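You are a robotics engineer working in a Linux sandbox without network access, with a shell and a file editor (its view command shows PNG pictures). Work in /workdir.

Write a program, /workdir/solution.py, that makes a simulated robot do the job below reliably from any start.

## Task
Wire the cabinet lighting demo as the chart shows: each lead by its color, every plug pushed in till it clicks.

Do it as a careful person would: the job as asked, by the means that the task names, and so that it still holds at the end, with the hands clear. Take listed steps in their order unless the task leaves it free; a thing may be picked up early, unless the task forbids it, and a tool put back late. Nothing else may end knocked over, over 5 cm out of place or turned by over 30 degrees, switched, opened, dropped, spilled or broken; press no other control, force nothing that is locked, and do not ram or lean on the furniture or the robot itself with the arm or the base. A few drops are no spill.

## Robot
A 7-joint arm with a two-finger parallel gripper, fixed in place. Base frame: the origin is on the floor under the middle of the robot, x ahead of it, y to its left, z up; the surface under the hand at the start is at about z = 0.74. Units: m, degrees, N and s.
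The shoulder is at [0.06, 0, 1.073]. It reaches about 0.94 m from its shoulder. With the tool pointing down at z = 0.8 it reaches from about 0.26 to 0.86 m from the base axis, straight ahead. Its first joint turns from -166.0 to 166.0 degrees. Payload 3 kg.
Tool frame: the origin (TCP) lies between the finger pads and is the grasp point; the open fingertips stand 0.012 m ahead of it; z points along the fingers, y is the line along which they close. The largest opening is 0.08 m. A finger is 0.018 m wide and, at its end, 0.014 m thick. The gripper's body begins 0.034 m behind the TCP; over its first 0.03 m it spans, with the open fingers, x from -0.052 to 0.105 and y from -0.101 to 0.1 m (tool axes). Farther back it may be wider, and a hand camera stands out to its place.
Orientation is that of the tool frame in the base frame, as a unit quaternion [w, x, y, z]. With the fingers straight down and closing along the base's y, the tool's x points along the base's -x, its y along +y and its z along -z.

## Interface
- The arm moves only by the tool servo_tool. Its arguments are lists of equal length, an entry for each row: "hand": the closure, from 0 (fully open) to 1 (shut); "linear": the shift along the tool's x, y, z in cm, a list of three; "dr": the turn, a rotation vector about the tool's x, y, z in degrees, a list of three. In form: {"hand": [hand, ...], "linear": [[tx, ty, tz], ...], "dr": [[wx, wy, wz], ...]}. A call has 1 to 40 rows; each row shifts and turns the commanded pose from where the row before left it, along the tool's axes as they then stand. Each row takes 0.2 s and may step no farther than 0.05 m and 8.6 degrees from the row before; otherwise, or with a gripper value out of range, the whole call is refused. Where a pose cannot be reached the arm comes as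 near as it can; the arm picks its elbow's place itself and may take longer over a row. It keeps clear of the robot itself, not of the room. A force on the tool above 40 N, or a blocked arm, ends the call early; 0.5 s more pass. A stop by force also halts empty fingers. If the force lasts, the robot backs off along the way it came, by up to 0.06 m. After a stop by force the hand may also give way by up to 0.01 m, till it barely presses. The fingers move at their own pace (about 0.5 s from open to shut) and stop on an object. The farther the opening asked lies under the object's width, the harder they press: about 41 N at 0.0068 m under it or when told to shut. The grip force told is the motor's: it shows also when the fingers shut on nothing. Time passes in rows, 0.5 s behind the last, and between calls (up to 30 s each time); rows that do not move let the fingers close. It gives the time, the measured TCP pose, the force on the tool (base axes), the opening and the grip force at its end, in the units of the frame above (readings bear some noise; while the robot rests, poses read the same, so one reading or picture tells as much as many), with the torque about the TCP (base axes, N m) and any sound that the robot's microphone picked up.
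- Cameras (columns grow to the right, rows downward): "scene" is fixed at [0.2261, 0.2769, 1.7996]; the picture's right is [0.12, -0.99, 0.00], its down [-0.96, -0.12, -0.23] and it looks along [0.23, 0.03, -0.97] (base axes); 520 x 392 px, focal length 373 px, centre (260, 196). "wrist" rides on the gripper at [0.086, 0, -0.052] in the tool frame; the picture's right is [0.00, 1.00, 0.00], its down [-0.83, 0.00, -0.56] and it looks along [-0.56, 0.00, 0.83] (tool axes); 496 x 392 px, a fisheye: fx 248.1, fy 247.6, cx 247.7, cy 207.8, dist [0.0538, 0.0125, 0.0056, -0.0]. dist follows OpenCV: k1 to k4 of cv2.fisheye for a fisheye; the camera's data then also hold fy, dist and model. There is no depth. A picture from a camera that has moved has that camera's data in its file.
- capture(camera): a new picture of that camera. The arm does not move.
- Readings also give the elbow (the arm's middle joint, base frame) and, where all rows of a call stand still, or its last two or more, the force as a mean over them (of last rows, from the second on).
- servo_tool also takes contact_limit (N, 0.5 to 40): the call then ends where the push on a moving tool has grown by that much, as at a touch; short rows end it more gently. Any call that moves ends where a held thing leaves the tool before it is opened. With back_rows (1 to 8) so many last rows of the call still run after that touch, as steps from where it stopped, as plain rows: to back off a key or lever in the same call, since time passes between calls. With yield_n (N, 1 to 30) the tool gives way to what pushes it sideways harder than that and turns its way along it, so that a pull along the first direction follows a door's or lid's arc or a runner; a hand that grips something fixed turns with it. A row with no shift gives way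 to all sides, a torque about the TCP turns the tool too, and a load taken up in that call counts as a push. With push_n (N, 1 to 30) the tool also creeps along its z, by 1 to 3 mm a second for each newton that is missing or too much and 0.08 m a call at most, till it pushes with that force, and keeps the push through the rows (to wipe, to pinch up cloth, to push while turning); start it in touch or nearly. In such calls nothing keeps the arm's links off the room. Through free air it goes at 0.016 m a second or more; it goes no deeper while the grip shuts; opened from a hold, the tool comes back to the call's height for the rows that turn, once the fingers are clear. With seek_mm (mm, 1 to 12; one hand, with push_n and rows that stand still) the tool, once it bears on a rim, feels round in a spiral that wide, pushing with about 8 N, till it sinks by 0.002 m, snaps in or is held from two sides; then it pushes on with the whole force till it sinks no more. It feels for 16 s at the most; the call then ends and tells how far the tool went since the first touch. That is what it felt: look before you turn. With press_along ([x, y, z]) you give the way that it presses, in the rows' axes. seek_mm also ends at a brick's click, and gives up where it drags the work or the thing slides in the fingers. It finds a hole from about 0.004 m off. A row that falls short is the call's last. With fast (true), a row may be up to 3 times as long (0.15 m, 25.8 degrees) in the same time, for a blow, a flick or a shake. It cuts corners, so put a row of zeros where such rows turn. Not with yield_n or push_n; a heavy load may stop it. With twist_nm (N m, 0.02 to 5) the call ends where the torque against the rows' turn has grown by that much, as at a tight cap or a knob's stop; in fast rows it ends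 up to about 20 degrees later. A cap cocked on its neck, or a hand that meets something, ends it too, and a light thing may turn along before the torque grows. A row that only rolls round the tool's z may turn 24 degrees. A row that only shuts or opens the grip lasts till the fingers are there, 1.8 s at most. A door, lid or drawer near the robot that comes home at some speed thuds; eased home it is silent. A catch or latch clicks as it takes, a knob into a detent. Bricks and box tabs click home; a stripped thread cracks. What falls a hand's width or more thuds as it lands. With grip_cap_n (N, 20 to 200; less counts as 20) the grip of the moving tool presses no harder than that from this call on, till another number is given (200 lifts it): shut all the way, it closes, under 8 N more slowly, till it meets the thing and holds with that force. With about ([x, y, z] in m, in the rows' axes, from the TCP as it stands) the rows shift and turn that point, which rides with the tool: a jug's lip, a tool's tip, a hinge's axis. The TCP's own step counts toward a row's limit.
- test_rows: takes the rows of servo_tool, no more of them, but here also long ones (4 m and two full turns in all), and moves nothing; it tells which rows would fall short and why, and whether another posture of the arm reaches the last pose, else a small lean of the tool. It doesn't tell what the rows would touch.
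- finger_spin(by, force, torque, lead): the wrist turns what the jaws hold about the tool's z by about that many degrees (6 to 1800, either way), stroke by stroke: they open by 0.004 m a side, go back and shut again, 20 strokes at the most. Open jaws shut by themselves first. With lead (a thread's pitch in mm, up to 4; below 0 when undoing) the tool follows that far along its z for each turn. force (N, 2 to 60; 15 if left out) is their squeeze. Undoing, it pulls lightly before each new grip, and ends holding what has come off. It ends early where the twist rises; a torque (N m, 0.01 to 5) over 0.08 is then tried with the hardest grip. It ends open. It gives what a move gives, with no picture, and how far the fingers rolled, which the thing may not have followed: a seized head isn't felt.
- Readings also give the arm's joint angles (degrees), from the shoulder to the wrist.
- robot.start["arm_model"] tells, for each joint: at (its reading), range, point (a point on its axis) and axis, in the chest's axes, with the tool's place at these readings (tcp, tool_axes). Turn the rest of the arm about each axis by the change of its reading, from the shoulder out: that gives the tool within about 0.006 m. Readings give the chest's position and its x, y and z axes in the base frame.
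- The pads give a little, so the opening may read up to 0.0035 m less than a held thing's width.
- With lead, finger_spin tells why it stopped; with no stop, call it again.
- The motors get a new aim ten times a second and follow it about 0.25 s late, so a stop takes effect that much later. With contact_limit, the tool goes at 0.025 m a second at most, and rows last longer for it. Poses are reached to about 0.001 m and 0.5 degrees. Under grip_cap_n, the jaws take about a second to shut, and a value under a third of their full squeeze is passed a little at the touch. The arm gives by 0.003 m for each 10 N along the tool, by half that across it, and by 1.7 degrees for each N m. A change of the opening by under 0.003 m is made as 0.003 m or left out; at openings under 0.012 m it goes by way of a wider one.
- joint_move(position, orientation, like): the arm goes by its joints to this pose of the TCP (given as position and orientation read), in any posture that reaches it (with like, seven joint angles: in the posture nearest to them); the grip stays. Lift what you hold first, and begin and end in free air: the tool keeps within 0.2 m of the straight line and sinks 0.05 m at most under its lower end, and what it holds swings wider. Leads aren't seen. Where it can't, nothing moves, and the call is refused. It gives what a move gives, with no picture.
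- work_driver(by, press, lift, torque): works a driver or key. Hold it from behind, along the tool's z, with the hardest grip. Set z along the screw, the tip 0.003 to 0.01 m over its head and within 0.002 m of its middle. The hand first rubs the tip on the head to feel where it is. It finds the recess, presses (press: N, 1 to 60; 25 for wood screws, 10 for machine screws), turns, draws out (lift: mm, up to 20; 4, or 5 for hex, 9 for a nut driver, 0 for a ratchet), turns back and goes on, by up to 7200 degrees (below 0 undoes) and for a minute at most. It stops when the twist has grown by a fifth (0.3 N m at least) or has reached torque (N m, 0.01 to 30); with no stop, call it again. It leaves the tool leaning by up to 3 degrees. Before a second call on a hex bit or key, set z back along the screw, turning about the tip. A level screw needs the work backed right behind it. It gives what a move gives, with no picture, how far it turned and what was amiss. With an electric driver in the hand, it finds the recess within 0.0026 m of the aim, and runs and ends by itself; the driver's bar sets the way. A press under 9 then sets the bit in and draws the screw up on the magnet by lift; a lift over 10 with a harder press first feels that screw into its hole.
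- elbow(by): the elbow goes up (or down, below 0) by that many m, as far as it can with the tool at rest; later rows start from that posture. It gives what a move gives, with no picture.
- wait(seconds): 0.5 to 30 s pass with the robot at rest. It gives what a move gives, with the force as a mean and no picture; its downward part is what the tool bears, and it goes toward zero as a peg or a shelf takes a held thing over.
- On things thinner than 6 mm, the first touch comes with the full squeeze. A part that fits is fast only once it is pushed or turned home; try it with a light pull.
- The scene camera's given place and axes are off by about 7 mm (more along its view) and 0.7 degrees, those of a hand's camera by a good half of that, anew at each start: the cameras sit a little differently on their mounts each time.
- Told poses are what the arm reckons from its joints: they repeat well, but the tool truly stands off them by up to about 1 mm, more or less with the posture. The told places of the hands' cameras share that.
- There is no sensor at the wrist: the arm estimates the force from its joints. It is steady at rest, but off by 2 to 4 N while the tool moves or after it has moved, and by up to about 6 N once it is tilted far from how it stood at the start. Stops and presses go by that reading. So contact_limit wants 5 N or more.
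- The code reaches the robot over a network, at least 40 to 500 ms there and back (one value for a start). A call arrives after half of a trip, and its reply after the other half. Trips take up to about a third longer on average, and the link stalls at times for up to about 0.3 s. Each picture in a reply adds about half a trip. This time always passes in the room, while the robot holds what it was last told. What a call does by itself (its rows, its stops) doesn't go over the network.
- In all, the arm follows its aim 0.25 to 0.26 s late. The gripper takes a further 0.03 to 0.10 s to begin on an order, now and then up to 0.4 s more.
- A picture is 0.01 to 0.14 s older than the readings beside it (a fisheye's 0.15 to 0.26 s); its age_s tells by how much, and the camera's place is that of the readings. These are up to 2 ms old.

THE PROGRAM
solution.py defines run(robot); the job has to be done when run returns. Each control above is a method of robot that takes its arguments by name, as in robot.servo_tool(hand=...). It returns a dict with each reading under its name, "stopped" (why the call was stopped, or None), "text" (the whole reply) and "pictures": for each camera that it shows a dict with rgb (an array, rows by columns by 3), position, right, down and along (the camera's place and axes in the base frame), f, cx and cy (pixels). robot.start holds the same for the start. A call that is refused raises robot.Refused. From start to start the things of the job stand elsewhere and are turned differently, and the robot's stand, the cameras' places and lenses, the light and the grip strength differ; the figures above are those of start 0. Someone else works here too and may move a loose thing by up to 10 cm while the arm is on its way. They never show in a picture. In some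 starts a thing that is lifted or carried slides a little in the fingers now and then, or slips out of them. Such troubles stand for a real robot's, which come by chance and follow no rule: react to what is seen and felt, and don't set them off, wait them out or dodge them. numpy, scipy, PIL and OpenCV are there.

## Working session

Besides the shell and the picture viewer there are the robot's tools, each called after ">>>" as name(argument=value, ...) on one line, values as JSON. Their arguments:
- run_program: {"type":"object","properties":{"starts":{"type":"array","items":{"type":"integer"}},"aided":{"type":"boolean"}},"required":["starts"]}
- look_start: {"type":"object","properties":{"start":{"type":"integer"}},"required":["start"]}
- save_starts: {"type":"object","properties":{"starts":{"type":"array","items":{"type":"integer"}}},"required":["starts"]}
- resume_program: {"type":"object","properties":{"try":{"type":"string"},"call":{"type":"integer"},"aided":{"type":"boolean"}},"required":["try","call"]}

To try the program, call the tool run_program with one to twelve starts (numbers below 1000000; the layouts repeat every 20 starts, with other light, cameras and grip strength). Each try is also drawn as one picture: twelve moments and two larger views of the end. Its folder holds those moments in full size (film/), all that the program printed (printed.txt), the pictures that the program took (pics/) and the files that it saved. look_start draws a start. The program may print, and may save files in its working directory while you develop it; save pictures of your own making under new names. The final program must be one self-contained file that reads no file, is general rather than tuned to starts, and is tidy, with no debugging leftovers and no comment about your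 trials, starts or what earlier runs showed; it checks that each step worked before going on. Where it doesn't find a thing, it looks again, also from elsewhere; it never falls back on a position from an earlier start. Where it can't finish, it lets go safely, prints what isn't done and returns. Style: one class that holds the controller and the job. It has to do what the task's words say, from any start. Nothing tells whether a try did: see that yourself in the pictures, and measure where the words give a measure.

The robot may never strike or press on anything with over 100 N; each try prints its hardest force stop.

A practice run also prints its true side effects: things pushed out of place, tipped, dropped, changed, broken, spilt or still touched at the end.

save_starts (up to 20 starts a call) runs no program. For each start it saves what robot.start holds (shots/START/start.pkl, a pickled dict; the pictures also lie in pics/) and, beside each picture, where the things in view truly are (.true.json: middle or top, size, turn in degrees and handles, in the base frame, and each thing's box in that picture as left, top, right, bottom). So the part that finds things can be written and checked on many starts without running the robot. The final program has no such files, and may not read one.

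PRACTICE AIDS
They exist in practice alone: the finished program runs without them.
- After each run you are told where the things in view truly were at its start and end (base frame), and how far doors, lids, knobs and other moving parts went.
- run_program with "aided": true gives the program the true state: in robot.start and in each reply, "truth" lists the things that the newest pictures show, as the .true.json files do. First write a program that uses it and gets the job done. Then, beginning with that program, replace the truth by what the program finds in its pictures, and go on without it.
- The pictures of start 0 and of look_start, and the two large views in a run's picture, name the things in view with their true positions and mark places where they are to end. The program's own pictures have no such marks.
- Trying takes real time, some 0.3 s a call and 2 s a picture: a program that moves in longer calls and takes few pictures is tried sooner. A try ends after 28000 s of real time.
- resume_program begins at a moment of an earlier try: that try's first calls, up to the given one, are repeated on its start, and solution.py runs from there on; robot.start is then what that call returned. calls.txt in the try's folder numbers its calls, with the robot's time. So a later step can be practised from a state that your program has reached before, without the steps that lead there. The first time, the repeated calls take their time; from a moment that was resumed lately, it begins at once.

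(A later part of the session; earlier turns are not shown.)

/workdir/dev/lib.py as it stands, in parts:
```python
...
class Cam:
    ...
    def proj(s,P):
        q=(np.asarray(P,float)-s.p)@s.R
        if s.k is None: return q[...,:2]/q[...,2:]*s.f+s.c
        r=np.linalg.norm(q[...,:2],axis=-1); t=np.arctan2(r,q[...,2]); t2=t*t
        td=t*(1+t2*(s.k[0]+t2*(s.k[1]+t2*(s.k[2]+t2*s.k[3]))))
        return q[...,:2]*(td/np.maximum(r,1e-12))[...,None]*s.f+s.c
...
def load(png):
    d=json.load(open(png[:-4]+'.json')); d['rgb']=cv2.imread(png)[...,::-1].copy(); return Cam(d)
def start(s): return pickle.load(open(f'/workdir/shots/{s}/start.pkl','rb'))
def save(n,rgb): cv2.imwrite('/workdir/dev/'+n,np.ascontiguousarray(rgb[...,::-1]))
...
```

```bash
cd /workdir/dev; cat > row1.py <<'E'
from lib import *
import time
TABLE=0.74
BOXES=[(0.0,0.100),(0.135,0.195),(0.230,0.380),(0.417,0.605)]
def ortho(c,O,ax,ay,nx,ny,res):
    i,j=np.meshgrid(np.arange(nx),np.arange(ny))
    P=np.asarray(O)+i[...,None]*res*np.asarray(ax)+j[...,None]*res*np.asarray(ay)
    uv=c.proj(P).astype(np.float32); h,w=c.rgb.shape[:2]
    ok=(uv[...,0]>0)&(uv[...,0]<w-1)&(uv[...,1]>0)&(uv[...,1]<h-1)&((P-c.p)@c.R[:,2]>0.02)
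    return cv2.remap(c.rgb,uv[...,0],uv[...,1],cv2.INTER_LINEAR).astype(np.float32),ok
def find(c):
    res=0.005; N=480; O=np.array([-1.2,-1.2,0])
    im,ok=ortho(c,O+[0,0,TABLE+0.07],[1,0,0],[0,1,0],N,N,res)
    g=im.min(2); g[~ok]=np.median(g[ok])
    top,ok2=ortho(c,O+[0,0,TABLE+0.235],[1,0,0],[0,1,0],N,N,res)
    teal=((top[...,1]>1.2*top[...,0]+2)&(top[...,1]>0.95*top[...,2])&ok2).astype(np.float32)
    s,n=np.meshgrid(np.arange(-0.03,0.635,res),np.arange(-0.02,0.08,res))
    T=np.zeros(s.shape,np.float32)
    for k,(a,b) in enumerate(BOXES): T[(s>a)&(s<b)&(n>0)&(n<0.06)]=-1.5 if k==0 else 1
    best=[]
    for a in np.radians(np.arange(-180,180,2)):
        nn=np.array([np.cos(a),np.sin(a)]); u=np.array([nn[1],-nn[0]])
        o=-1.0*u+0.25*nn
        M=np.c_[u,nn,(o-O[:2])/res]
        G=cv2.warpAffine(g,M,(400,160),flags=cv2.INTER_LINEAR|cv2.WARP_INVERSE_MAP,borderMode=cv2.BORDER_REPLICATE)
        C=cv2.warpAffine(teal,M,(460,180),flags=cv2.INTER_LINEAR|cv2.WARP_INVERSE_MAP)
        C=cv2.blur(C,(34,14))
        S=cv2.matchTemplate(G,T,cv2.TM_CCOEFF_NORMED)
        dx,dy=int((0.736+0.03)/res),int((0.055+0.02)/res)
        S=S+0.3*C[dy:dy+S.shape[0],dx:dx+S.shape[1]]
        _,v,_,(x,y)=cv2.minMaxLoc(S)
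        best.append((v,a,o+(x*res+0.03)*u+(y*res+0.02)*nn))
    best.sort(key=lambda b:-b[0])
    b=best[0]; second=[x for x in best if np.linalg.norm(x[2]-b[2])>0.08 or abs(x[1]-b[1])>0.3][0]
    return b,second
for s in range(20):
    st=start(s); o=''
    for cam in ('scene','wrist'):
        t=time.time(); b,s2=find(Cam(st['pictures'][cam]))
        o+='%s %.2f (%.2f) yaw %4.0f %s | '%(cam,b[0],s2[0],np.degrees(b[1]),b[2].round(3))
    print(s,o,'%.1f'%(time.time()-t))
E
python3 row1.py
cat > col.py <<'E'
from lib import *
H={}
for s in range(20):
    c=Cam(start(s)['pictures']['wrist']); im=c.rgb.astype(np.float32)
    mx=im.max(2); sat=(mx-im.min(2))/(mx+1)
    for t in json.load(open(f'../shots/{s}/pics/000_wrist.true.json'))['things']:
        if 'lead' not in t['name'] and 'plug' in t['name']:
            u,v=c.proj(t['centre']); u,v=int(round(u)),int(round(v))
            if not(30<u<466 and 20<v<270): continue
            w=im[v-6:v+7,u-6:u+7].reshape(-1,3); k=np.argsort(-(w.max(1)-w.min(1)))[:8]; col=w[k].mean(0)
            bg=np.median(im[max(0,v-20):v+20,u-20:u+20].reshape(-1,3),0); col=col/bg
            h=cv2.cvtColor(col[None,None].astype(np.float32),cv2.COLOR_RGB2HSV)[0,0]
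            H.setdefault(t['name'],[]).append(np.r_[(h[0]+30)%360-30,h[1:],bg/bg[1],bg[1]])
for k,v in H.items(): print(k,len(v),np.min(v,0).round(2),np.median(v,0).round(2),np.max(v,0).round(2))
E
python3 col.py
```

```text
0 scene 1.03 (0.81) yaw   46 [0.322 0.614] | wrist 0.94 (0.74) yaw   46 [0.308 0.599] |  0.4
1 scene 0.97 (0.80) yaw   44 [0.246 0.717] | wrist 0.93 (0.77) yaw   44 [0.245 0.689] |  0.4
2 scene 1.02 (0.87) yaw   46 [0.236 0.683] | wrist 0.72 (0.69) yaw   42 [-0.029  0.795] |  0.4
3 scene 1.00 (0.82) yaw   44 [0.37  0.726] | wrist 0.78 (0.74) yaw   46 [0.074 0.825] |  0.4
4 scene 1.05 (0.83) yaw   44 [0.351 0.652] | wrist 0.69 (0.69) yaw   22 [0.948 0.124] |  0.4
5 scene 0.99 (0.78) yaw   46 [0.349 0.65 ] | wrist 0.66 (0.66) yaw  -62 [ 0.937 -0.601] |  0.4
6 scene 1.02 (0.67) yaw   46 [0.316 0.752] | wrist 0.69 (0.68) yaw   46 [0.305 0.748] |  0.4
7 scene 0.97 (0.78) yaw   44 [0.349 0.747] | wrist 0.82 (0.71) yaw   44 [0.352 0.722] |  0.4
8 scene 1.05 (0.82) yaw   44 [0.354 0.655] | wrist 0.73 (0.64) yaw   46 [0.346 0.646] |  0.4
9 scene 1.03 (0.82) yaw   46 [0.264 0.655] | wrist 0.90 (0.77) yaw   44 [0.294 0.66 ] |  0.4
10 scene 0.81 (0.67) yaw   46 [0.378 0.643] | wrist 0.66 (0.65) yaw  -36 [ 0.564 -0.082] |  0.4
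11 scene 0.86 (0.71) yaw   44 [0.299 0.741] | wrist 0.69 (0.66) yaw   46 [0.274 0.716] |  0.4
12 scene 1.02 (0.87) yaw   46 [0.339 0.646] | wrist 0.75 (0.68) yaw   46 [0.356 0.65 ] |  0.5
13 scene 0.94 (0.89) yaw   46 [0.333 0.582] | wrist 1.00 (0.79) yaw   44 [0.357 0.581] |  0.4
14 scene 0.98 (0.87) yaw   46 [0.286 0.649] | wrist 0.66 (0.65) yaw  -34 [ 0.597 -0.215] |  0.4
15 scene 1.00 (0.71) yaw   44 [0.345 0.729] | wrist 0.69 (0.67) yaw   20 [0.527 0.453] |  0.4
16 scene 1.04 (0.89) yaw   46 [0.349 0.664] | wrist 0.67 (0.66) yaw  -46 [ 0.732 -0.384] |  0.5
17 scene 0.91 (0.78) yaw   46 [0.27  0.712] | wrist 0.98 (0.79) yaw   44 [0.292 0.727] |  0.5
18 scene 1.04 (0.79) yaw   46 [0.342 0.642] | wrist 0.77 (0.74) yaw   68 [0.063 0.476] |  0.5
19 scene 0.84 (0.71) yaw   78 [0.166 0.251] | wrist 0.98 (0.78) yaw   46 [0.318 0.61 ] |  0.4
purple plug 31 [ 13.39   0.26   0.94   0.97   1.     0.88 103.  ] [272.3    0.44   1.14   1.02   1.     0.94 154.  ] [321.88   0.47   1.25   1.09   1.     1.04 167.  ]
orange plug 37 [ 21.47   0.57   1.29   0.97   1.     0.86 115.  ] [ 25.17   0.68   1.39   1.03   1.     0.92 152.  ] [ 26.7    0.72   1.51   1.12   1.     1.   183.  ]
red plug 13 [  1.46   0.59   1.1    1.     1.     0.89 144.  ] [  2.08   0.61   1.15   1.03   1.     0.93 156.  ] [  2.82   0.65   1.24   1.08   1.     0.96 172.  ]
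green plug 32 [ 89.58   0.32   0.89   0.97   1.     0.87 132.  ] [130.04   0.46   0.98   1.01   1.     0.92 153.5 ] [132.04   0.49   1.05   1.07   1.     1.   184.  ]
yellow plug 19 [ 47.67   0.47   1.33   0.97   1.     0.87 138.  ] [ 49.62   0.65   1.37   1.01   1.     0.91 160.  ] [ 50.66   0.68   1.48   1.07   1.     0.95 171.  ]
```

```bash
mkdir -p /workdir/src; cd /workdir/src; cat > 00_head.py <<'E'
"""Wires the cabinet lighting demo: six leads, twelve plugs, each pushed in till it clicks.

Places are given in the base frame, or in the frame of the row of devices: s runs along the
row from the driver's left end, n into the devices from their fronts, h up from the table.
A plug's frame has its origin in the middle of the body, x toward the pin and z up.
"""
from itertools import product
from types import SimpleNamespace

import cv2
import numpy as np
from scipy.optimize import least_squares
from scipy.spatial.transform import Rotation

UP = np.array([0.0, 0.0, 1.0])
TABLE_Z = 0.74

# The demo: driver, sensor, dimmer, splitter and lights, as (least, most) corners in s, n, h.
DEVICES = np.array([[(0.000, 0, 0), (0.100, 0.06, 0.07)], [(0.135, 0, 0), (0.195, 0.06, 0.07)],
                    [(0.230, 0, 0), (0.380, 0.06, 0.07)], [(0.417, 0, 0), (0.605, 0.06, 0.07)],
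                    [(0.641, 0, 0), (0.831, 0.11, 0.08)]])
CABINET = np.array([(0.641, 0.011, 0.0), (0.831, 0.11, 0.24)])
CHART_ROOM = np.array([(-0.1, 0.065, 0.0), (0.85, 0.5, 0.34)])
SOCKET_S = np.array([0.070, 0.165, 0.258, 0.305, 0.352, 0.4445, 0.4885, 0.5325, 0.5765,
                     0.6805, 0.7355, 0.7905])
SOCKET_H = 0.030
SOCKET_NAMES = ("driver OUT", "sensor OUT", "dimmer DOOR", "dimmer IN", "dimmer OUT", "splitter IN",
                "splitter A", "splitter B", "splitter C", "lights SPOT", "lights SHELF", "lights PLINTH")

# The leads: hue ranges in degrees, and the plug's measures.
HUES = {"red": (-25, 13), "orange": (13, 37), "yellow": (37, 66), "green": (100, 152),
        "blue": (195, 243), "purple": (250, 305)}
BODY = np.array([0.014, 0.006, 0.006])
EDGE_RADIUS = 0.0015
PIN_TIP = 0.024
CORD_REACH = 0.33

# The hand without its fingers, as boxes in the tool frame.
HAND = np.array([[(-0.021, -0.103, -0.06), (0.021, 0.103, -0.033)],
                 [(-0.032, -0.103, -0.145), (0.032, 0.103, -0.06)],
                 [(-0.053, -0.017, -0.088), (-0.030, 0.017, -0.049)],
                 [(0.076, -0.013, -0.080), (0.098, 0.013, -0.045)],
                 [(0.098, -0.013, -0.080), (0.110, 0.013, -0.058)],
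                 [(-0.046, -0.046, -0.29), (0.046, 0.046, -0.10)]])


class Trouble(Exception):
    """A step did not go as it should."""


class Wiring:
    """The arm's controller, its eyes and the job."""

    def __init__(self, robot):
        self.robot = robot
        self.take(robot.start)
        model, chest = robot.start["arm_model"], np.array(robot.start["chest position"])
        self.joint_zero = np.radians(model["at"])
        self.joint_range = np.radians(model["range"])
        self.joint_points = np.array(model["point"]) + chest
        self.joint_axes = self.unit(np.array(model["axis"]))
        self.tcp_zero = np.array(model["tcp"]) + chest
        self.axes_zero = Rotation.from_matrix(np.array(model["tool_axes"]).T).as_matrix()
        self.hand_points = np.vstack([self.box_edges(*box) for box in HAND])
        self.opening = self.width
        self.mount = np.zeros(6)
        self.white = np.ones(3)
        self.origin, self.row = None, None
        self.sockets = None
        self.wanted = None
        self.plugged = set()

    # ---------------------------------------------------------------- geometry

    @staticmethod
    def unit(v):
        return v / np.maximum(np.linalg.norm(v, axis=-1, keepdims=True), 1e-12)

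    @staticmethod
    def turn(rotvec):
        return Rotation.from_rotvec(rotvec).as_matrix()

    @staticmethod
    def rotvec(matrix):
        return Rotation.from_matrix(matrix).as_rotvec()

    @staticmethod
    def box_edges(low, high, step=0.01):
        """Points along the twelve edges of a box."""
        points = []
        for axis in range(3):
            line = np.linspace(low[axis], high[axis], int((high[axis] - low[axis]) / step) + 2)
            points += product(*[line if k == axis else (low[k], high[k]) for k in range(3)])
        return np.unique(np.array(points), axis=0)

    def set_row(self, origin, heading):
        ahead = np.array([np.cos(heading), np.sin(heading), 0.0])
        self.origin = np.array(origin, float)
        self.row = np.array([np.cross(ahead, UP), ahead, UP]).T

    def world(self, place):
        return self.origin + np.asarray(place, float) @ self.row.T

    def local(self, point):
        return (np.asarray(point, float) - self.origin) @ self.row

    def heading(self, degrees):
        """The level direction that many degrees to the left of straight into the devices."""
        return self.turn(np.radians(degrees) * UP) @ self.row[:, 1]

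    def bearing(self, direction):
        s, n, _ = direction @ self.row
        return np.degrees(np.arctan2(-s, n))

    def hand_axes(self, ahead, tilt):
        """Tool axes with the camera behind and the fingers swung by tilt degrees toward ahead."""
        sin, cos = np.sin(np.radians(tilt)), np.cos(np.radians(tilt))
        side = self.unit(np.cross(UP, ahead))
        above = np.cross(ahead, side)
        return np.array([-cos * ahead - sin * above, side, sin * ahead - cos * above]).T

    @staticmethod
    def finger_boxes(opening):
        boxes = []
        for inner, outer, back, front in ((0, 0.015, -0.012, 0.012), (0.008, 0.028, -0.034, -0.010)):
            inner, outer = opening / 2 + inner, opening / 2 + outer
            boxes += [((-0.0095, inner, back), (0.0095, outer, front)),
                      ((-0.0095, -outer, back), (0.0095, -inner, front))]
        return boxes

    def clearance(self, position, axes, opening):
        """The least distance from the hand to the devices and the plugs that are in."""
        fingers = [self.box_edges(*box) for box in self.finger_boxes(opening)]
        points = self.local(position + np.vstack([self.hand_points] + fingers) @ axes.T)
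        plugs = [np.array([(-0.007, -0.04, 0), (0.007, 0, 0.037)]) + (SOCKET_S[k], 0, 0) for k in self.plugged]
        boxes = np.array([*DEVICES, CABINET, CHART_ROOM, *plugs])
        gaps = np.maximum(boxes[:, None, 0] - points, points - boxes[:, None, 1])
        return np.linalg.norm(np.maximum(gaps, 0), axis=-1).min()

E
cat > 10_arm.py <<'E'
    # ---------------------------------------------------------------- the arm

    def forward(self, joints):
        """The tool's position, its axes and the Jacobian at these joint angles."""
        axes, shift = np.eye(3), np.zeros(3)
        points, spins = [], []
        turns = self.turn(self.joint_axes * (joints - self.joint_zero)[:, None])
        for point, axis, turn in zip(self.joint_points, self.joint_axes, turns):
            points.append(axes @ point + shift)
            spins.append(axes @ axis)
            shift = shift + axes @ (point - turn @ point)
            axes = axes @ turn
        position = axes @ self.tcp_zero + shift
        jacobian = np.vstack([np.cross(spins, position - np.array(points)).T, np.array(spins).T])
        return position, axes @ self.axes_zero, jacobian

    def solve(self, position, axes, joints, ease=False):
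        """Joint angles for a pose, from a guess; with ease, the elbow also seeks its best place."""
        low, high = self.joint_range.T
        for _ in range(60):
            at, frame, jacobian = self.forward(joints)
            error = np.r_[position - at, self.rotvec(axes @ frame.T)]
            step = jacobian.T @ np.linalg.solve(jacobian @ jacobian.T + 1e-4 * np.eye(6), error)
            if ease:
                pull = -joints * (0, 0, 1, 0, 1, 0, 0)
                pull += 4 * (np.maximum(low + 0.4 - joints, 0) - np.maximum(joints - high + 0.4, 0))
                free = np.linalg.svd(jacobian)[2][-1]
                step += 0.4 * free * (free @ pull)
            joints = np.clip(joints + step * min(1, 0.3 / (np.abs(step).max() + 1e-9)), low, high)
            if np.abs(step).max() < 1e-3:
                break
        return joints if np.linalg.norm(error) < 2e-3 else None

    def margin(self, joints):
        """Degrees to the nearest end of a joint; the elbow ends where the arm is stretched."""
        low, high = self.joint_range.T
        return np.degrees(min((joints - low).min(), (high - joints).min(), joints[3] - 0.45))

    def posture(self, position, axes):
        """An easy posture for a pose, or None if it is out of comfortable reach."""
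        azimuth = np.arctan2(position[1], position[0] - self.joint_points[0, 0])
        twist = (np.arctan2(axes[0, 1], -axes[1, 1]) + 2 * np.pi - azimuth) % (2 * np.pi) - np.pi
        roll = -twist if -twist < self.joint_range[6, 1] else -twist - 2 * np.pi
        joints = self.solve(position, axes, np.array([azimuth, 0.4, 0, 2.0, 0, 0.4, roll]), ease=True)
        return joints if joints is not None and self.margin(joints) > 6 else None

    def take(self, reply):
        w, x, y, z = reply["orientation"]
        self.position = np.array(reply["position"])
        self.axes = Rotation.from_quat([x, y, z, w]).as_matrix()
        self.joints = np.radians(reply["joint angles"])
        self.width = reply["grip_width"]
        self.force = np.array(reply.get("mean force", reply["force"]))
        return reply

    def between(self, start, end, share):
        return (start[0] + share * (end[0] - start[0]),
                start[1] @ self.turn(share * self.rotvec(start[1].T @ end[1])))

    def servo(self, shifts, turns, **options):
        closure = float(np.clip(1 - self.opening / 0.08, 0, 1))
        return self.take(self.robot.servo_tool(
            hand=[closure] * len(shifts), linear=(100 * np.array(shifts, float)).tolist(),
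            dr=np.degrees(np.array(turns, float)).tolist(), **options))

    def slide(self, position, axes=None, step=0.02, **options):
        """Moves the tool on a straight line; tells whether it got there without a stop."""
        axes = self.axes if axes is None else axes
        shift, turn = self.axes.T @ (position - self.position), self.rotvec(self.axes.T @ axes)
        rows = int(np.clip(np.ceil(max(np.linalg.norm(shift) / step, np.linalg.norm(turn) / 0.08)), 1, 39))
        shifts = [self.turn(-turn * k / rows) @ shift / rows for k in range(rows)]
        reply = self.servo(shifts + [np.zeros(3)], [turn / rows] * rows + [np.zeros(3)], **options)
        return not reply["stopped"] and np.linalg.norm(self.position - position) < 0.006

    def grip(self, opening):
        self.opening = opening
        self.servo(np.zeros((2, 3)), np.zeros((2, 3)))

    def swing(self, position, axes, joints, stray):
        """Goes to a posture by joint moves, so short that the tool stays near the straight line."""
        start, end, first = self.forward(self.joints)[:2], (position, axes), self.joints
        for parts in (1, 2, 3, 4, 6, 8, 12):
            poses = [self.between(start, end, k / parts) for k in range(1, parts + 1)]
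            path = [first] + [self.solve(*pose, first + (joints - first) * (k + 1) / parts)
                              for k, pose in enumerate(poses)]
            if any(q is None for q in path):
                continue
            off = 0
            for k in range(parts):
                at, frame, _ = self.forward((path[k] + path[k + 1]) / 2)
                due, due_frame = self.between(start, end, (k + 0.5) / parts)
                off = max(off, np.linalg.norm(at - due) + 0.1 * np.linalg.norm(self.rotvec(frame.T @ due_frame)))
            if off < stray:
                break
        else:
            raise Trouble("the arm finds no way there")
        for (at, frame), like in zip(poses, path[1:]):
            x, y, z, w = Rotation.from_matrix(frame).as_quat().tolist()
            reply = self.take(self.robot.joint_move(position=at.tolist(), orientation=[w, x, y, z],
                                                    like=np.degrees(like).tolist()))
            if reply["stopped"]:
                raise Trouble("the arm was stopped on its way")

    def travel(self, position, axes):
        """Takes the empty hand to a pose in free air, round the devices where they are in the way."""
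        joints = self.posture(position, axes)
        if joints is None:
            raise Trouble("a pose is out of reach")
        start, end = (self.position, self.axes), (position, axes)
        for back, lift in ((0, 0), (0.04, 0.02), (0.08, 0.04), (0.04, 0.12), (0.14, 0.08), (0.08, 0.25)):
            middle = self.between(start, end, 0.5)
            middle = (middle[0] + self.row @ (0, -back, lift), middle[1])
            way = [self.between(*leg, share) for leg in ((start, middle), (middle, end))
                   for share in np.linspace(0, 1, 7)]
            room = [self.clearance(*pose, self.opening) for pose in way]
            if min(room) < min(0.02, 0.8 * room[0], 0.8 * room[-1]):
                continue
            low = min(start[0][2], end[0][2]) - self.origin[2] - 0.05
            stray = np.clip(min(np.median(room), low) / 3, 0.004, 0.03)
            if back:
                via = self.posture(*middle)
                if via is None:
                    continue
                self.swing(*middle, via, stray)
            self.swing(position, axes, joints, stray)
            return
        raise Trouble("the hand finds no free way")

    def first_pose(self, poses, room=0.012):
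        """The first of these poses that is free and in reach."""
        for pose in poses:
            if self.clearance(*pose, self.opening) > room and self.posture(*pose) is not None:
                return pose
        raise Trouble("there is no place to look from")

E
cat > 20_eyes.py <<'E'
    # ---------------------------------------------------------------- pictures

    def view_of(self, picture):
        axes = np.array([picture["right"], picture["down"], picture["along"]]).T
        return SimpleNamespace(
            rgb=np.asarray(picture["rgb"], np.float32), position=np.array(picture["position"]),
            axes=Rotation.from_matrix(axes).as_matrix(), centre=np.array([picture["cx"], picture["cy"]]),
            focal=np.array([picture["f"], picture.get("fy", picture["f"])]), dist=picture.get("dist"),
            tool=(self.position, self.axes), opening=self.width, colours=None, hidden=None)

    def look(self, camera="wrist"):
        self.take(self.robot.wait(seconds=0.5))
        return self.view_of(self.robot.capture(camera=camera)["pictures"][camera])

    def eye(self, view):
        """The camera's place and axes; those of the wrist camera are set right for its mount."""
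        if view.dist is None:
            return view.position, view.axes
        return view.position + view.axes @ self.mount[:3], view.axes @ self.turn(self.mount[3:])

    def project(self, view, points):
        position, axes = self.eye(view)
        seen = (np.asarray(points, float) - position) @ axes
        if view.dist is None:
            return seen[..., :2] / np.maximum(seen[..., 2:], 1e-3) * view.focal + view.centre
        radius = np.maximum(np.linalg.norm(seen[..., :2], axis=-1), 1e-12)
        angle = np.arctan2(radius, seen[..., 2])
        bent = angle * np.polyval([*view.dist[::-1], 1], angle ** 2)
        return seen[..., :2] * (bent / radius)[..., None] * view.focal + view.centre

    @staticmethod
    def sample(image, pixels, outside=0):
        flat = np.ascontiguousarray(pixels.reshape(-1, pixels.shape[-2], 2), np.float32)
        values = cv2.remap(image, flat, None, cv2.INTER_LINEAR, borderValue=outside)
        return values.reshape(pixels.shape[:-1] + image.shape[2:])

    @staticmethod
    def plane(corner, across, down, size, step):
        """A grid of points, size[0] along across by size[1] along down."""
        i, j = np.meshgrid(np.arange(0, size[0], step), np.arange(0, size[1], step))
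        return corner + i[..., None] * np.asarray(across) + j[..., None] * np.asarray(down)

    def hidden(self, view):
        """1 where the picture shows the hand itself or lies outside the lens, else 0."""
        if view.hidden is None:
            view.hidden = np.zeros(view.rgb.shape[:2], np.float32)
            if view.dist is not None:
                position, axes = view.tool
                body = np.array([(x, y, -0.033) for x in (0.022, -0.03) for y in np.linspace(-0.1, 0.1, 21)])
                strips = [body[[k, k + 1, k + 21, k + 22]] for k in range(20)]
                for part in strips + [self.box_edges(*box) for box in self.finger_boxes(view.opening)]:
                    outline = cv2.convexHull(self.project(view, position + part @ axes.T).round().astype(np.int32))
                    cv2.fillConvexPoly(view.hidden, outline, 1)
                v, u = np.indices(view.hidden.shape)
                view.hidden[np.hypot(u - view.centre[0], v - view.centre[1]) > 1.12 * view.focal[0]] = 1
        return view.hidden

    def colours(self, view):
        """For each lead's colour: how surely each pixel has it, and how much of it."""
        if view.colours is None:
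            rgb = cv2.GaussianBlur(view.rgb, (0, 0), 0.6) / self.white.astype(np.float32)
            red, green, blue = np.moveaxis(rgb, -1, 0)
            a, b = red - (green + blue) / 2, 0.866 * (green - blue)
            chroma, hue = np.hypot(a, b), (np.degrees(np.arctan2(b, a)) + 30) % 360 - 30
            saturation = chroma / (rgb.max(-1) + 12)
            view.colours = {}
            for name, (low, high) in HUES.items():
                match = np.clip(np.minimum(hue - low, high - hue) / 4 + 0.5, 0, 1)
                least = 0.22 if high < 90 else 0.13
                sure = match * np.clip((saturation - least) / 0.14, 0, 1)
                view.colours[name] = (sure.astype(np.float32), (match * chroma).astype(np.float32))
        return view.colours

E
cat > 30_row.py <<'E'
    # ---------------------------------------------------------------- the devices

    def row_guesses(self, views):
        """Places and headings of the row, the likeliest first, from the devices' tops."""
        step, corner = 0.005, np.array([-1.3, -1.3, TABLE_Z])
        layers = []
        for view in views:
            tops, roof = (self.project(view, self.plane(corner + h * UP, (1, 0, 0), (0, 1, 0), (2.6, 2.6), step))
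                          for h in (DEVICES[0, 1, 2], CABINET[1, 2]))
            seen = self.sample(self.hidden(view), tops, 1) < 0.5
            grey = self.sample(view.rgb, tops).min(-1)
            grey[~seen] = np.median(view.rgb.min(-1))
            red, green, blue = np.moveaxis(self.sample(view.rgb, roof), -1, 0)
            layers.append((grey, ((green > 1.2 * red + 2) & (green > 0.95 * blue)).astype(np.float32)))
        s, n = np.meshgrid(np.arange(-0.03, 0.635, step), np.arange(-0.02, 0.08, step))
        pattern = np.zeros(s.shape, np.float32)
        for (low, high), shade in zip(DEVICES, (-1.5, 1, 1, 1)):
            pattern[(s > low[0]) & (s < high[0]) & (n > low[1]) & (n < high[1])] = shade
        roof_s, roof_n = ((CABINET.mean(0)[:2] + (0.03, 0.02)) / step).astype(int)
        guesses = []
        for heading in np.radians(np.arange(-150, 150, 1.5)):
            ahead = np.array([np.cos(heading), np.sin(heading)])
            right = np.array([ahead[1], -ahead[0]])
            start = 0.3 * ahead - right
            warp = np.c_[right, ahead, (start - corner[:2]) / step]
            flags = dict(flags=cv2.INTER_LINEAR | cv2.WARP_INVERSE_MAP, borderMode=cv2.BORDER_REPLICATE)
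            score = 0
            for grey, teal in layers:
                match = cv2.matchTemplate(cv2.warpAffine(grey, warp, (360, 140), **flags), pattern,
                                          cv2.TM_CCOEFF_NORMED)
                roof = cv2.blur(cv2.warpAffine(teal, warp, (420, 160), **flags), (34, 14))
                roof = roof[roof_n:roof_n + match.shape[0], roof_s:roof_s + match.shape[1]]
                score = score + np.maximum(match + 0.3 * roof, 0) ** 3
            _, best, _, (i, j) = cv2.minMaxLoc(score)
            place = start + (i * step + 0.03) * right + (j * step + 0.02) * ahead
            guesses.append((best, np.r_[place, TABLE_Z], heading))
        return sorted(guesses, key=lambda guess: -guess[0])

    def find_row(self):
        """Finds the row roughly, then makes sure of it from above with the wrist camera."""
        views = [self.view_of(picture) for picture in self.robot.start["pictures"].values()]
        for sweep in (0, 0, 40, -40, 80, -80):
            _, origin, heading = self.row_guesses(views)[0]
            self.set_row(origin, heading)
            ahead = self.turn(np.radians(sweep) * UP) @ self.unit(self.world((0.42, 0, 0)) * (1, 1, 0))
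            position, axes = 0.47 * ahead + (TABLE_Z + 0.36) * UP, self.hand_axes(ahead, 10)
            self.swing(position, axes, self.posture(position, axes), 0.03)
            views = [self.look()]
            score, origin, heading = self.row_guesses(views)[0]
            if score > 0.85 ** 3:
                self.set_row(origin, heading)
                table = self.project(views[0], self.plane(self.world((0.1, -0.15, 0)), *self.row.T[:2], (0.6, 0.13), 0.004))
                grey = np.median(self.sample(views[0].rgb, table)[self.sample(self.hidden(views[0]), table, 1) < 0.5], 0)
                self.white = grey / grey.mean()
                return views[0]
            views.append(self.look("scene"))
        raise Trouble("the row of devices is nowhere to be seen")

    def holes(self, view):
        """The pixels of round dark spots on the devices' fronts."""
        step = 0.0005
        middle = self.local(self.eye(view)[0])[0]
        points = self.plane(self.world((middle - 0.25, 0, 0.06)), self.row[:, 0], -UP, (0.5, 0.06), step)
        pixels = self.project(view, points)
        grey = self.sample(view.rgb.max(-1), pixels)
        seen = cv2.erode((self.sample(self.hidden(view), pixels, 1) < 0.5).astype(np.uint8), np.ones((25, 25))) > 0
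        soft = cv2.GaussianBlur(grey, (0, 0), 1.8)
        ring = np.array([np.roll(soft, (round(12 * np.sin(a)), round(12 * np.cos(a))), (0, 1))
                         for a in np.arange(12) * np.pi / 6])
        dark = seen * (1 - cv2.GaussianBlur(grey, (0, 0), 2.5) / (ring.min(0) + 1)) * (ring.min(0) > 0.75 * ring.max(0))
        dark = dark.astype(np.float32)
        found = []
        for j, i in np.argwhere((dark > 0.3) & (dark == cv2.dilate(dark, np.ones((15, 15)))))[:60]:
            if min(i, j) >= 11 and j + 11 < grey.shape[0] and i + 11 < grey.shape[1]:
                patch = np.s_[j - 11:j + 12, i - 11:i + 12]
                level = np.median(ring[:, j, i])
                weight = np.clip(0.85 * level - grey[patch], 0, 0.4 * level)
                found.append(self.project(view, np.tensordot(weight, points[patch], 2) / weight.sum()))
        return np.array(found).reshape(-1, 2)

    def name_holes(self, view, holes, leeway):
        """Pairs spots with sockets, by the shift of the whole row that explains most of them."""
        if len(holes) < 2:
            return []
        grid = np.arange(-leeway, leeway + 1e-6, 0.002)
        shifts = np.array(list(product(grid, grid, grid[np.abs(grid) < 0.009]))) @ self.row.T
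        sockets = self.sockets[1:] + shifts[:, None]
        metres = np.linalg.norm(sockets - self.eye(view)[0], axis=-1) / view.focal[0]
        gaps = np.linalg.norm(self.project(view, sockets)[:, :, None] - holes, axis=-1) * metres[..., None]
        score = np.maximum(1 - (gaps.min(-1) / 0.004) ** 2, 0).sum(-1) - 10 * np.linalg.norm(shifts, axis=-1)
        best = gaps[score.argmax()]
        pairs = [(k + 1, holes[best[k].argmin()]) for k in range(len(best)) if best[k].min() < 0.003]
        return pairs if len(pairs) >= (3 if leeway > 0.005 else 2) else []

    def adjust(self, views, sightings):
        """Fits the camera's mount, the row and each socket's place to the sightings."""
        origin, heading = self.origin, np.arctan2(self.row[1, 1], self.row[0, 1])
        nominal = np.c_[SOCKET_S, np.zeros(12), np.full(12, SOCKET_H)]

        def misfit(x):
            self.mount = x[:6]
            self.set_row(origin + x[6:9], heading + x[9])
            self.sockets = self.world(nominal + x[10:].reshape(12, 3))
            errors = [(self.project(view, self.sockets[[k for k, _ in pairs]]) - [p for _, p in pairs]).ravel() / 0.4
                      for view, pairs in zip(views, sightings) if pairs]
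            return np.r_[np.concatenate(errors), x[:3] / 0.004, x[3:6] / 0.007,
                         (self.origin[2] - TABLE_Z) / 0.0007, x[10:] / 0.0007]

        fit = least_squares(misfit, np.r_[self.mount, np.zeros(40)], x_scale=1e-3, loss="soft_l1", f_scale=2)
        return 0.4 * np.median(np.abs(misfit(fit.x)[:-43]))

    def survey(self):
        """Measures the sockets, and with them how the wrist camera sits on its mount."""
        self.sockets = self.world(np.c_[SOCKET_S, np.zeros(12), np.full(12, SOCKET_H)])
        views = []
        for shift in (0, 0.03, -0.03):
            for s, bearing, tilt in ((0.74, 0, 20), (0.60, -22, 20), (0.56, 22, 18), (0.42, 0, 18),
                                     (0.28, -22, 15), (0.26, 22, 15), (0.10, 0, 15)):
                self.travel(*self.first_pose(
                    [(self.world((s + shift, -back, 0.11)), self.hand_axes(self.heading(bearing), tilt + more))
                     for back in (0.07, 0.09, 0.12, 0.15) for more in (0, -8, 8)], room=0.03))
                views.append(self.look())
            for leeway in (0.024, 0.004):
                sightings = [self.name_holes(view, self.holes(view), leeway) for view in views]
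                counts = np.bincount([k for pairs in sightings for k, _ in pairs], minlength=12)
                if counts.sum() < 16:
                    break
                error = self.adjust(views, sightings)
            else:
                if error < 0.5 and (counts[1:] > 0).all():
                    return views
        raise Trouble("the sockets could not be measured")

E
cat > 90_tail.py <<'E'

def run(robot):
    Wiring(robot).run()
E
cat > ../build.sh <<'E'
#!/bin/bash
# usage: build.sh [dev tail file]
cd /workdir
if [ -n "$1" ]; then cat src/[0-8]*.py dev/dbg.py $1 > solution.py; else cat src/*.py > solution.py; fi
cat src/[0-8]*.py > dev/core.py
python3 -m py_compile solution.py
E
chmod +x ../build.sh
cat > ../dev/dbg.py <<'E'

import pickle, time
class Dbg(Wiring):
    n=0
    def look(self,camera='wrist'):
        v=super().look(camera); Dbg.n+=1; v.id=Dbg.n
        d=dict(v.__dict__); d['rgb']=v.rgb.astype(np.uint8)
        pickle.dump((d,self.state()),open('v%03d.pkl'%Dbg.n,'wb'))
        return v
    def state(self): return {k:getattr(self,k) for k in ('mount','white','origin','row','sockets','wanted','plugged')}
    def take(self,r):
        self.clock=r.get('clock'); return super().take(r)
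    def adjust(self,v,s):
        e=super().adjust(v,s); print('adjust %.2f'%e,[len(x) for x in s],(self.mount*1e3).round(1),self.origin.round(4),'%.2f'%np.degrees(np.arctan2(self.row[1,1],self.row[0,1]))); return e
    def row_guesses(self,v):
        g=super().row_guesses(v); print('row %.2f'%(g[0][0]/len(v))**(1/3),g[0][1].round(3),np.degrees(g[0][2]).round(1)); return g
E
cat > ../dev/t_survey.py <<'E'
def run(robot):
    w=Dbg(robot); w.find_row(); w.survey()
    print(((w.local(w.sockets)-np.c_[SOCKET_S,np.zeros(12),np.full(12,0.03)])*1e3).round(1).T, w.clock)
    for s in (0.1,0.3,0.5,0.7):
        w.travel(*w.first_pose([(w.world((s,-0.1,0.15)),w.hand_axes(w.heading(0),t)) for t in (0,10,20)])); w.look()
E
../build.sh dev/t_survey.py
```

```text
(no output)
```

>>> run_program(starts=[0,8,19])

```text
start 0: the program crashed; ended at 39 s after 31 calls; force stops 0; side effects: none; picture: runs/006_start0/film.png
truly, at the start (base frame, m): purple lead middle [0.275, 0.32, 0.743]; purple plug middle [0.36, 0.399, 0.746], turned -67.0 degrees; purple plug middle [0.391, 0.326, 0.746], turned -67.0 degrees; yellow lead middle [0.167, 0.48, 0.743]; yellow plug middle [0.26, 0.55, 0.746], turned -74.0 degrees; yellow plug middle [0.283, 0.473, 0.746], turned -74.0 degrees; orange lead middle [0.433, 0.244, 0.743]; orange plug middle [0.489, 0.346, 0.746], turned -49.0 degrees; orange plug middle [0.541, 0.286, 0.746], turned -49.0 degrees; red lead middle [0.728, -0.13, 0.743]; red plug middle [0.748, -0.015, 0.746], turned -30.0 degrees; red plug middle [0.817, -0.055, 0.746], turned -30.0 degrees; green lead middle [0.531, 0.141, 0.743]; green plug middle [0.558, 0.255, 0.746], turned -33.0 degrees; green plug middle [0.625, 0.211, 0.746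], turned -33.0 degrees; blue lead middle [0.533, 0.052, 0.744]
truly, at the end (base frame, m): purple lead middle [0.275, 0.32, 0.743]; purple plug middle [0.36, 0.399, 0.746], turned -67.0 degrees; purple plug middle [0.391, 0.326, 0.746], turned -67.0 degrees; yellow lead middle [0.167, 0.48, 0.743]; yellow plug middle [0.26, 0.55, 0.746], turned -74.0 degrees; yellow plug middle [0.283, 0.473, 0.746], turned -74.0 degrees; orange lead middle [0.433, 0.244, 0.743]; orange plug middle [0.489, 0.346, 0.746], turned -49.0 degrees; orange plug middle [0.541, 0.286, 0.746], turned -49.0 degrees; red lead middle [0.728, -0.13, 0.743]; red plug middle [0.748, -0.015, 0.746], turned -30.0 degrees; red plug middle [0.817, -0.055, 0.746], turned -30.0 degrees; green lead middle [0.531, 0.141, 0.743]; green plug middle [0.558, 0.255, 0.746], turned -33.0 degrees; green plug middle [0.625, 0.211, 0.746], turned -33.0 degrees; blue lead middle [0.533, 0.052, 0.744]
row 0.90 [0.322 0.619 0.74 ] 45.0
row 0.71 [0.318 0.601 0.74 ] 45.0
row 0.86 [0.32  0.613 0.74 ] 46.5
row 0.71 [0.318 0.601 0.74 ] 45.0
row 0.86 [0.32  0.613 0.74 ] 46.5
row 0.64 [0.19  0.845 0.74 ] 9.0
row 0.86 [0.32  0.613 0.74 ] 46.5
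row 0.72 [0.496 0.34  0.74 ] 21.0
row 0.84 [0.32  0.613 0.74 ] 46.5
row 0.61 [-0.623  0.822  0.74 ] 78.0
row 0.82 [0.32  0.613 0.74 ] 46.5
Traceback (most recent call last):
  File "solution.py", line 498, in run
    w=Dbg(robot); w.find_row(); w.survey()
                  ~~~~~~~~~~^^
  File "solution.py", line 394, in find_row
    self.swing(position, axes, self.posture(position, axes), 0.03)
    ~~~~~~~~~~^^^^^^^^^^^^^^^^^^^^^^^^^^^^^^^^^^^^^^^^^^^^^^^^^^^^
  File "solution.py", line 235, in swing
    raise Trouble("the arm finds no way there")
<run_path>.Trouble: the arm finds no way there

start 8: the program crashed; ended at 45 s after 28 calls; force stops 0; side effects: none; picture: runs/006_start8/film.png
truly, at the start (base frame, m): purple lead middle [0.344, 0.359, 0.743]; purple plug middle [0.376, 0.471, 0.746], turned -36.0 degrees; purple plug middle [0.44, 0.424, 0.746], turned -36.0 degrees; yellow lead middle [0.273, 0.477, 0.743]; yellow plug middle [0.29, 0.593, 0.746], turned -29.0 degrees; yellow plug middle [0.36, 0.554, 0.746], turned -29.0 degrees; orange lead middle [0.437, 0.31, 0.743]; orange plug middle [0.512, 0.399, 0.746], turned -60.0 degrees; orange plug middle [0.552, 0.329, 0.746], turned -60.0 degrees; red lead middle [0.811, -0.033, 0.743]; red plug middle [0.858, 0.074, 0.746], turned -44.0 degrees; red plug middle [0.916, 0.019, 0.746], turned -44.0 degrees; green lead middle [0.54, 0.129, 0.743]; green plug middle [0.559, 0.244, 0.746], turned -29.0 degrees; green plug middle [0.629, 0.205, 0.746], turned -29.0 degrees; blue lead middle [0.66, 0.027, 0.743]
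truly, at the end (base frame, m): purple lead middle [0.344, 0.359, 0.743]; purple plug middle [0.376, 0.471, 0.746], turned -36.0 degrees; purple plug middle [0.44, 0.424, 0.746], turned -36.0 degrees; yellow lead middle [0.273, 0.477, 0.743]; yellow plug middle [0.29, 0.593, 0.746], turned -29.0 degrees; yellow plug middle [0.36, 0.554, 0.746], turned -29.0 degrees; orange lead middle [0.437, 0.31, 0.743]; orange plug middle [0.512, 0.399, 0.746], turned -60.0 degrees; orange plug middle [0.552, 0.329, 0.746], turned -60.0 degrees; red lead middle [0.811, -0.033, 0.743]; red plug middle [0.858, 0.074, 0.746], turned -44.0 degrees; red plug middle [0.916, 0.019, 0.746], turned -44.0 degrees; green lead middle [0.54, 0.129, 0.743]; green plug middle [0.559, 0.244, 0.746], turned -29.0 degrees; green plug middle [0.629, 0.205, 0.746], turned -29.0 degrees; blue lead middle [0.66, 0.027, 0.743]
row 0.91 [0.354 0.651 0.74 ] 45.0
row 0.76 [0.347 0.642 0.74 ] 46.5
row 0.92 [0.354 0.651 0.74 ] 45.0
row 0.76 [0.347 0.642 0.74 ] 46.5
row 0.92 [0.354 0.651 0.74 ] 45.0
row 0.64 [0.228 0.894 0.74 ] 6.0
row 0.87 [0.354 0.651 0.74 ] 45.0
row 0.71 [1.18  0.366 0.74 ] -33.0
row 0.86 [0.354 0.651 0.74 ] 45.0
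Traceback (most recent call last):
  File "solution.py", line 498, in run
    w=Dbg(robot); w.find_row(); w.survey()
                  ~~~~~~~~~~^^
  File "solution.py", line 394, in find_row
    self.swing(position, axes, self.posture(position, axes), 0.03)
    ~~~~~~~~~~^^^^^^^^^^^^^^^^^^^^^^^^^^^^^^^^^^^^^^^^^^^^^^^^^^^^
  File "solution.py", line 238, in swing
    reply = self.take(self.robot.joint_move(position=at.tolist(), orientation=[w, x, y, z],
                      ~~~~~~~~~~~~~~~~~~~~~^^^^^^^^^^^^^^^^^^^^^^^^^^^^^^^^^^^^^^^^^^^^^^^^
Refused: it found no way there; nothing moved

start 19: the program crashed; ended at 33 s after 27 calls; force stops 0; side effects: none; picture: runs/006_start19/film.png
truly, at the start (base frame, m): purple lead middle [0.26, 0.33, 0.743]; purple plug middle [0.344, 0.411, 0.746], turned -66.0 degrees; purple plug middle [0.377, 0.338, 0.746], turned -66.0 degrees; yellow lead middle [0.137, 0.391, 0.742]; yellow plug middle [0.231, 0.46, 0.746], turned -74.0 degrees; yellow plug middle [0.253, 0.383, 0.746], turned -74.0 degrees; orange lead middle [0.41, 0.2, 0.743]; orange plug middle [0.438, 0.313, 0.746], turned -34.0 degrees; orange plug middle [0.504, 0.269, 0.746], turned -34.0 degrees; red lead middle [0.795, -0.092, 0.743]; red plug middle [0.786, 0.024, 0.746], turned -16.0 degrees; red plug middle [0.863, 0.003, 0.746], turned -15.0 degrees; green lead middle [0.55, 0.15, 0.743]; green plug middle [0.584, 0.261, 0.746], turned -37.0 degrees; green plug middle [0.648, 0.213, 0.746], turned -37.0 degrees; blue lead middle [0.603, 0.041, 0.743]
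truly, at the end (base frame, m): purple lead middle [0.26, 0.33, 0.743]; purple plug middle [0.344, 0.411, 0.746], turned -66.0 degrees; purple plug middle [0.377, 0.338, 0.746], turned -66.0 degrees; yellow lead middle [0.137, 0.391, 0.742]; yellow plug middle [0.231, 0.46, 0.746], turned -74.0 degrees; yellow plug middle [0.253, 0.383, 0.746], turned -74.0 degrees; orange lead middle [0.41, 0.2, 0.743]; orange plug middle [0.438, 0.313, 0.746], turned -34.0 degrees; orange plug middle [0.504, 0.269, 0.746], turned -34.0 degrees; red lead middle [0.795, -0.092, 0.743]; red plug middle [0.786, 0.024, 0.746], turned -16.0 degrees; red plug middle [0.863, 0.003, 0.746], turned -15.0 degrees; green lead middle [0.55, 0.15, 0.743]; green plug middle [0.584, 0.261, 0.746], turned -37.0 degrees; green plug middle [0.648, 0.213, 0.746], turned -37.0 degrees; blue lead middle [0.603, 0.041, 0.743]
row 0.76 [0.318 0.615 0.74 ] 45.0
row 0.72 [0.322 0.612 0.74 ] 45.0
row 0.88 [0.329 0.633 0.74 ] 45.0
row 0.75 [0.318 0.615 0.74 ] 45.0
row 0.88 [0.329 0.633 0.74 ] 45.0
row 0.65 [0.024 0.692 0.74 ] 48.0
row 0.86 [0.329 0.633 0.74 ] 45.0
row 0.76 [1.174 0.34  0.74 ] -34.5
row 0.87 [0.329 0.633 0.74 ] 45.0
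Traceback (most recent call last):
  File "solution.py", line 498, in run
    w=Dbg(robot); w.find_row(); w.survey()
                  ~~~~~~~~~~^^
  File "solution.py", line 394, in find_row
    self.swing(position, axes, self.posture(position, axes), 0.03)
    ~~~~~~~~~~^^^^^^^^^^^^^^^^^^^^^^^^^^^^^^^^^^^^^^^^^^^^^^^^^^^^
  File "solution.py", line 238, in swing
    reply = self.take(self.robot.joint_move(position=at.tolist(), orientation=[w, x, y, z],
                      ~~~~~~~~~~~~~~~~~~~~~^^^^^^^^^^^^^^^^^^^^^^^^^^^^^^^^^^^^^^^^^^^^^^^^
Refused: it found no way there; nothing moved
```

```bash
cd /workdir/dev; cat > off.py <<'E'
from lib import *
import core
from core import *
def mk(run,i):
    d,st=pickle.load(open(f'/workdir/runs/{run}/v{i:03d}.pkl','rb'))
    s=int(run.split('start')[1].split('_')[0])%20
    w=Wiring(SimpleNamespace(start=start(s),Refused=RuntimeError)); w.__dict__.update(st)
    d['rgb']=d['rgb'].astype(np.float32)
    return w,SimpleNamespace(**d)
def u8(im): return np.clip(im,0,255).astype(np.uint8)
E
ls ../runs/006_start0; python3 -c "
from off import *
ims=[]
for r in ['006_start0','006_start8','006_start19']:
    w,v=mk(r,1); im=v.rgb.copy(); im[...,0]+=60*w.hidden(v); ims.append(u8(im))
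save('t.png',grid(ims,3))"
```

```text
calls.txt
film
film.png
pics
printed.txt
solution.py
v001.pkl
v002.pkl
v003.pkl
v004.pkl
v005.pkl
v006.pkl
v007.pkl
v008.pkl
v009.pkl
v010.pkl
```

View /workdir/dev/t.png

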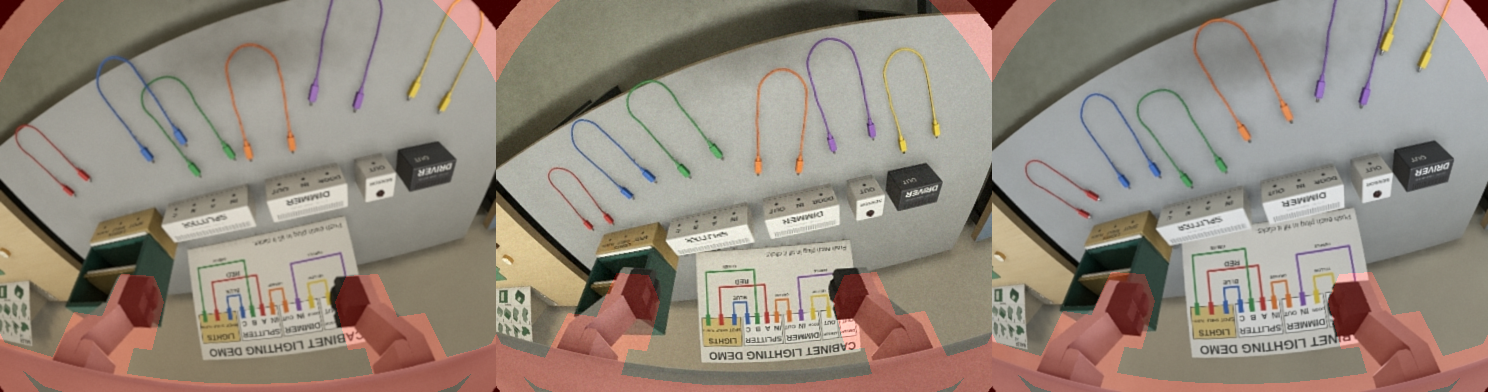

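```bash
cd /workdir; python3 - <<'E'
import re
def sub(f,a,b):
    s=open(f).read(); assert a in s,(f,a); open(f,'w').write(s.replace(a,b))
sub('src/30_row.py',"""0.47 * ahead + (TABLE_Z + 0.36) * UP, self.hand_axes(ahead, 10)
            self.swing(position, axes, self.posture(position, axes), 0.03)""","""0.5 * ahead + (TABLE_Z + 0.36) * UP, self.hand_axes(ahead, 28)
            self.swing(position, axes, self.posture(position, axes), np.inf)""")
sub('src/30_row.py',"(0, 0, 40, -40, 80, -80)","(0, 0, 25, -25, 60, -60)")
sub('src/30_row.py',"0.85 ** 3","0.82 ** 3")
sub('src/20_eyes.py',"for x in (0.022, -0.03)","for x in (0.024, -0.07)")
sub('src/20_eyes.py',"1.12 * view","1.17 * view")
E
cat > dev/sub.py <<'E'
def sub(f,a,b):
    f='/workdir/'+f; s=open(f).read(); assert s.count(a)==1,(f,s.count(a),a); open(f,'w').write(s.replace(a,b))
E
./build.sh dev/t_survey.py
```

```text
(no output)
```

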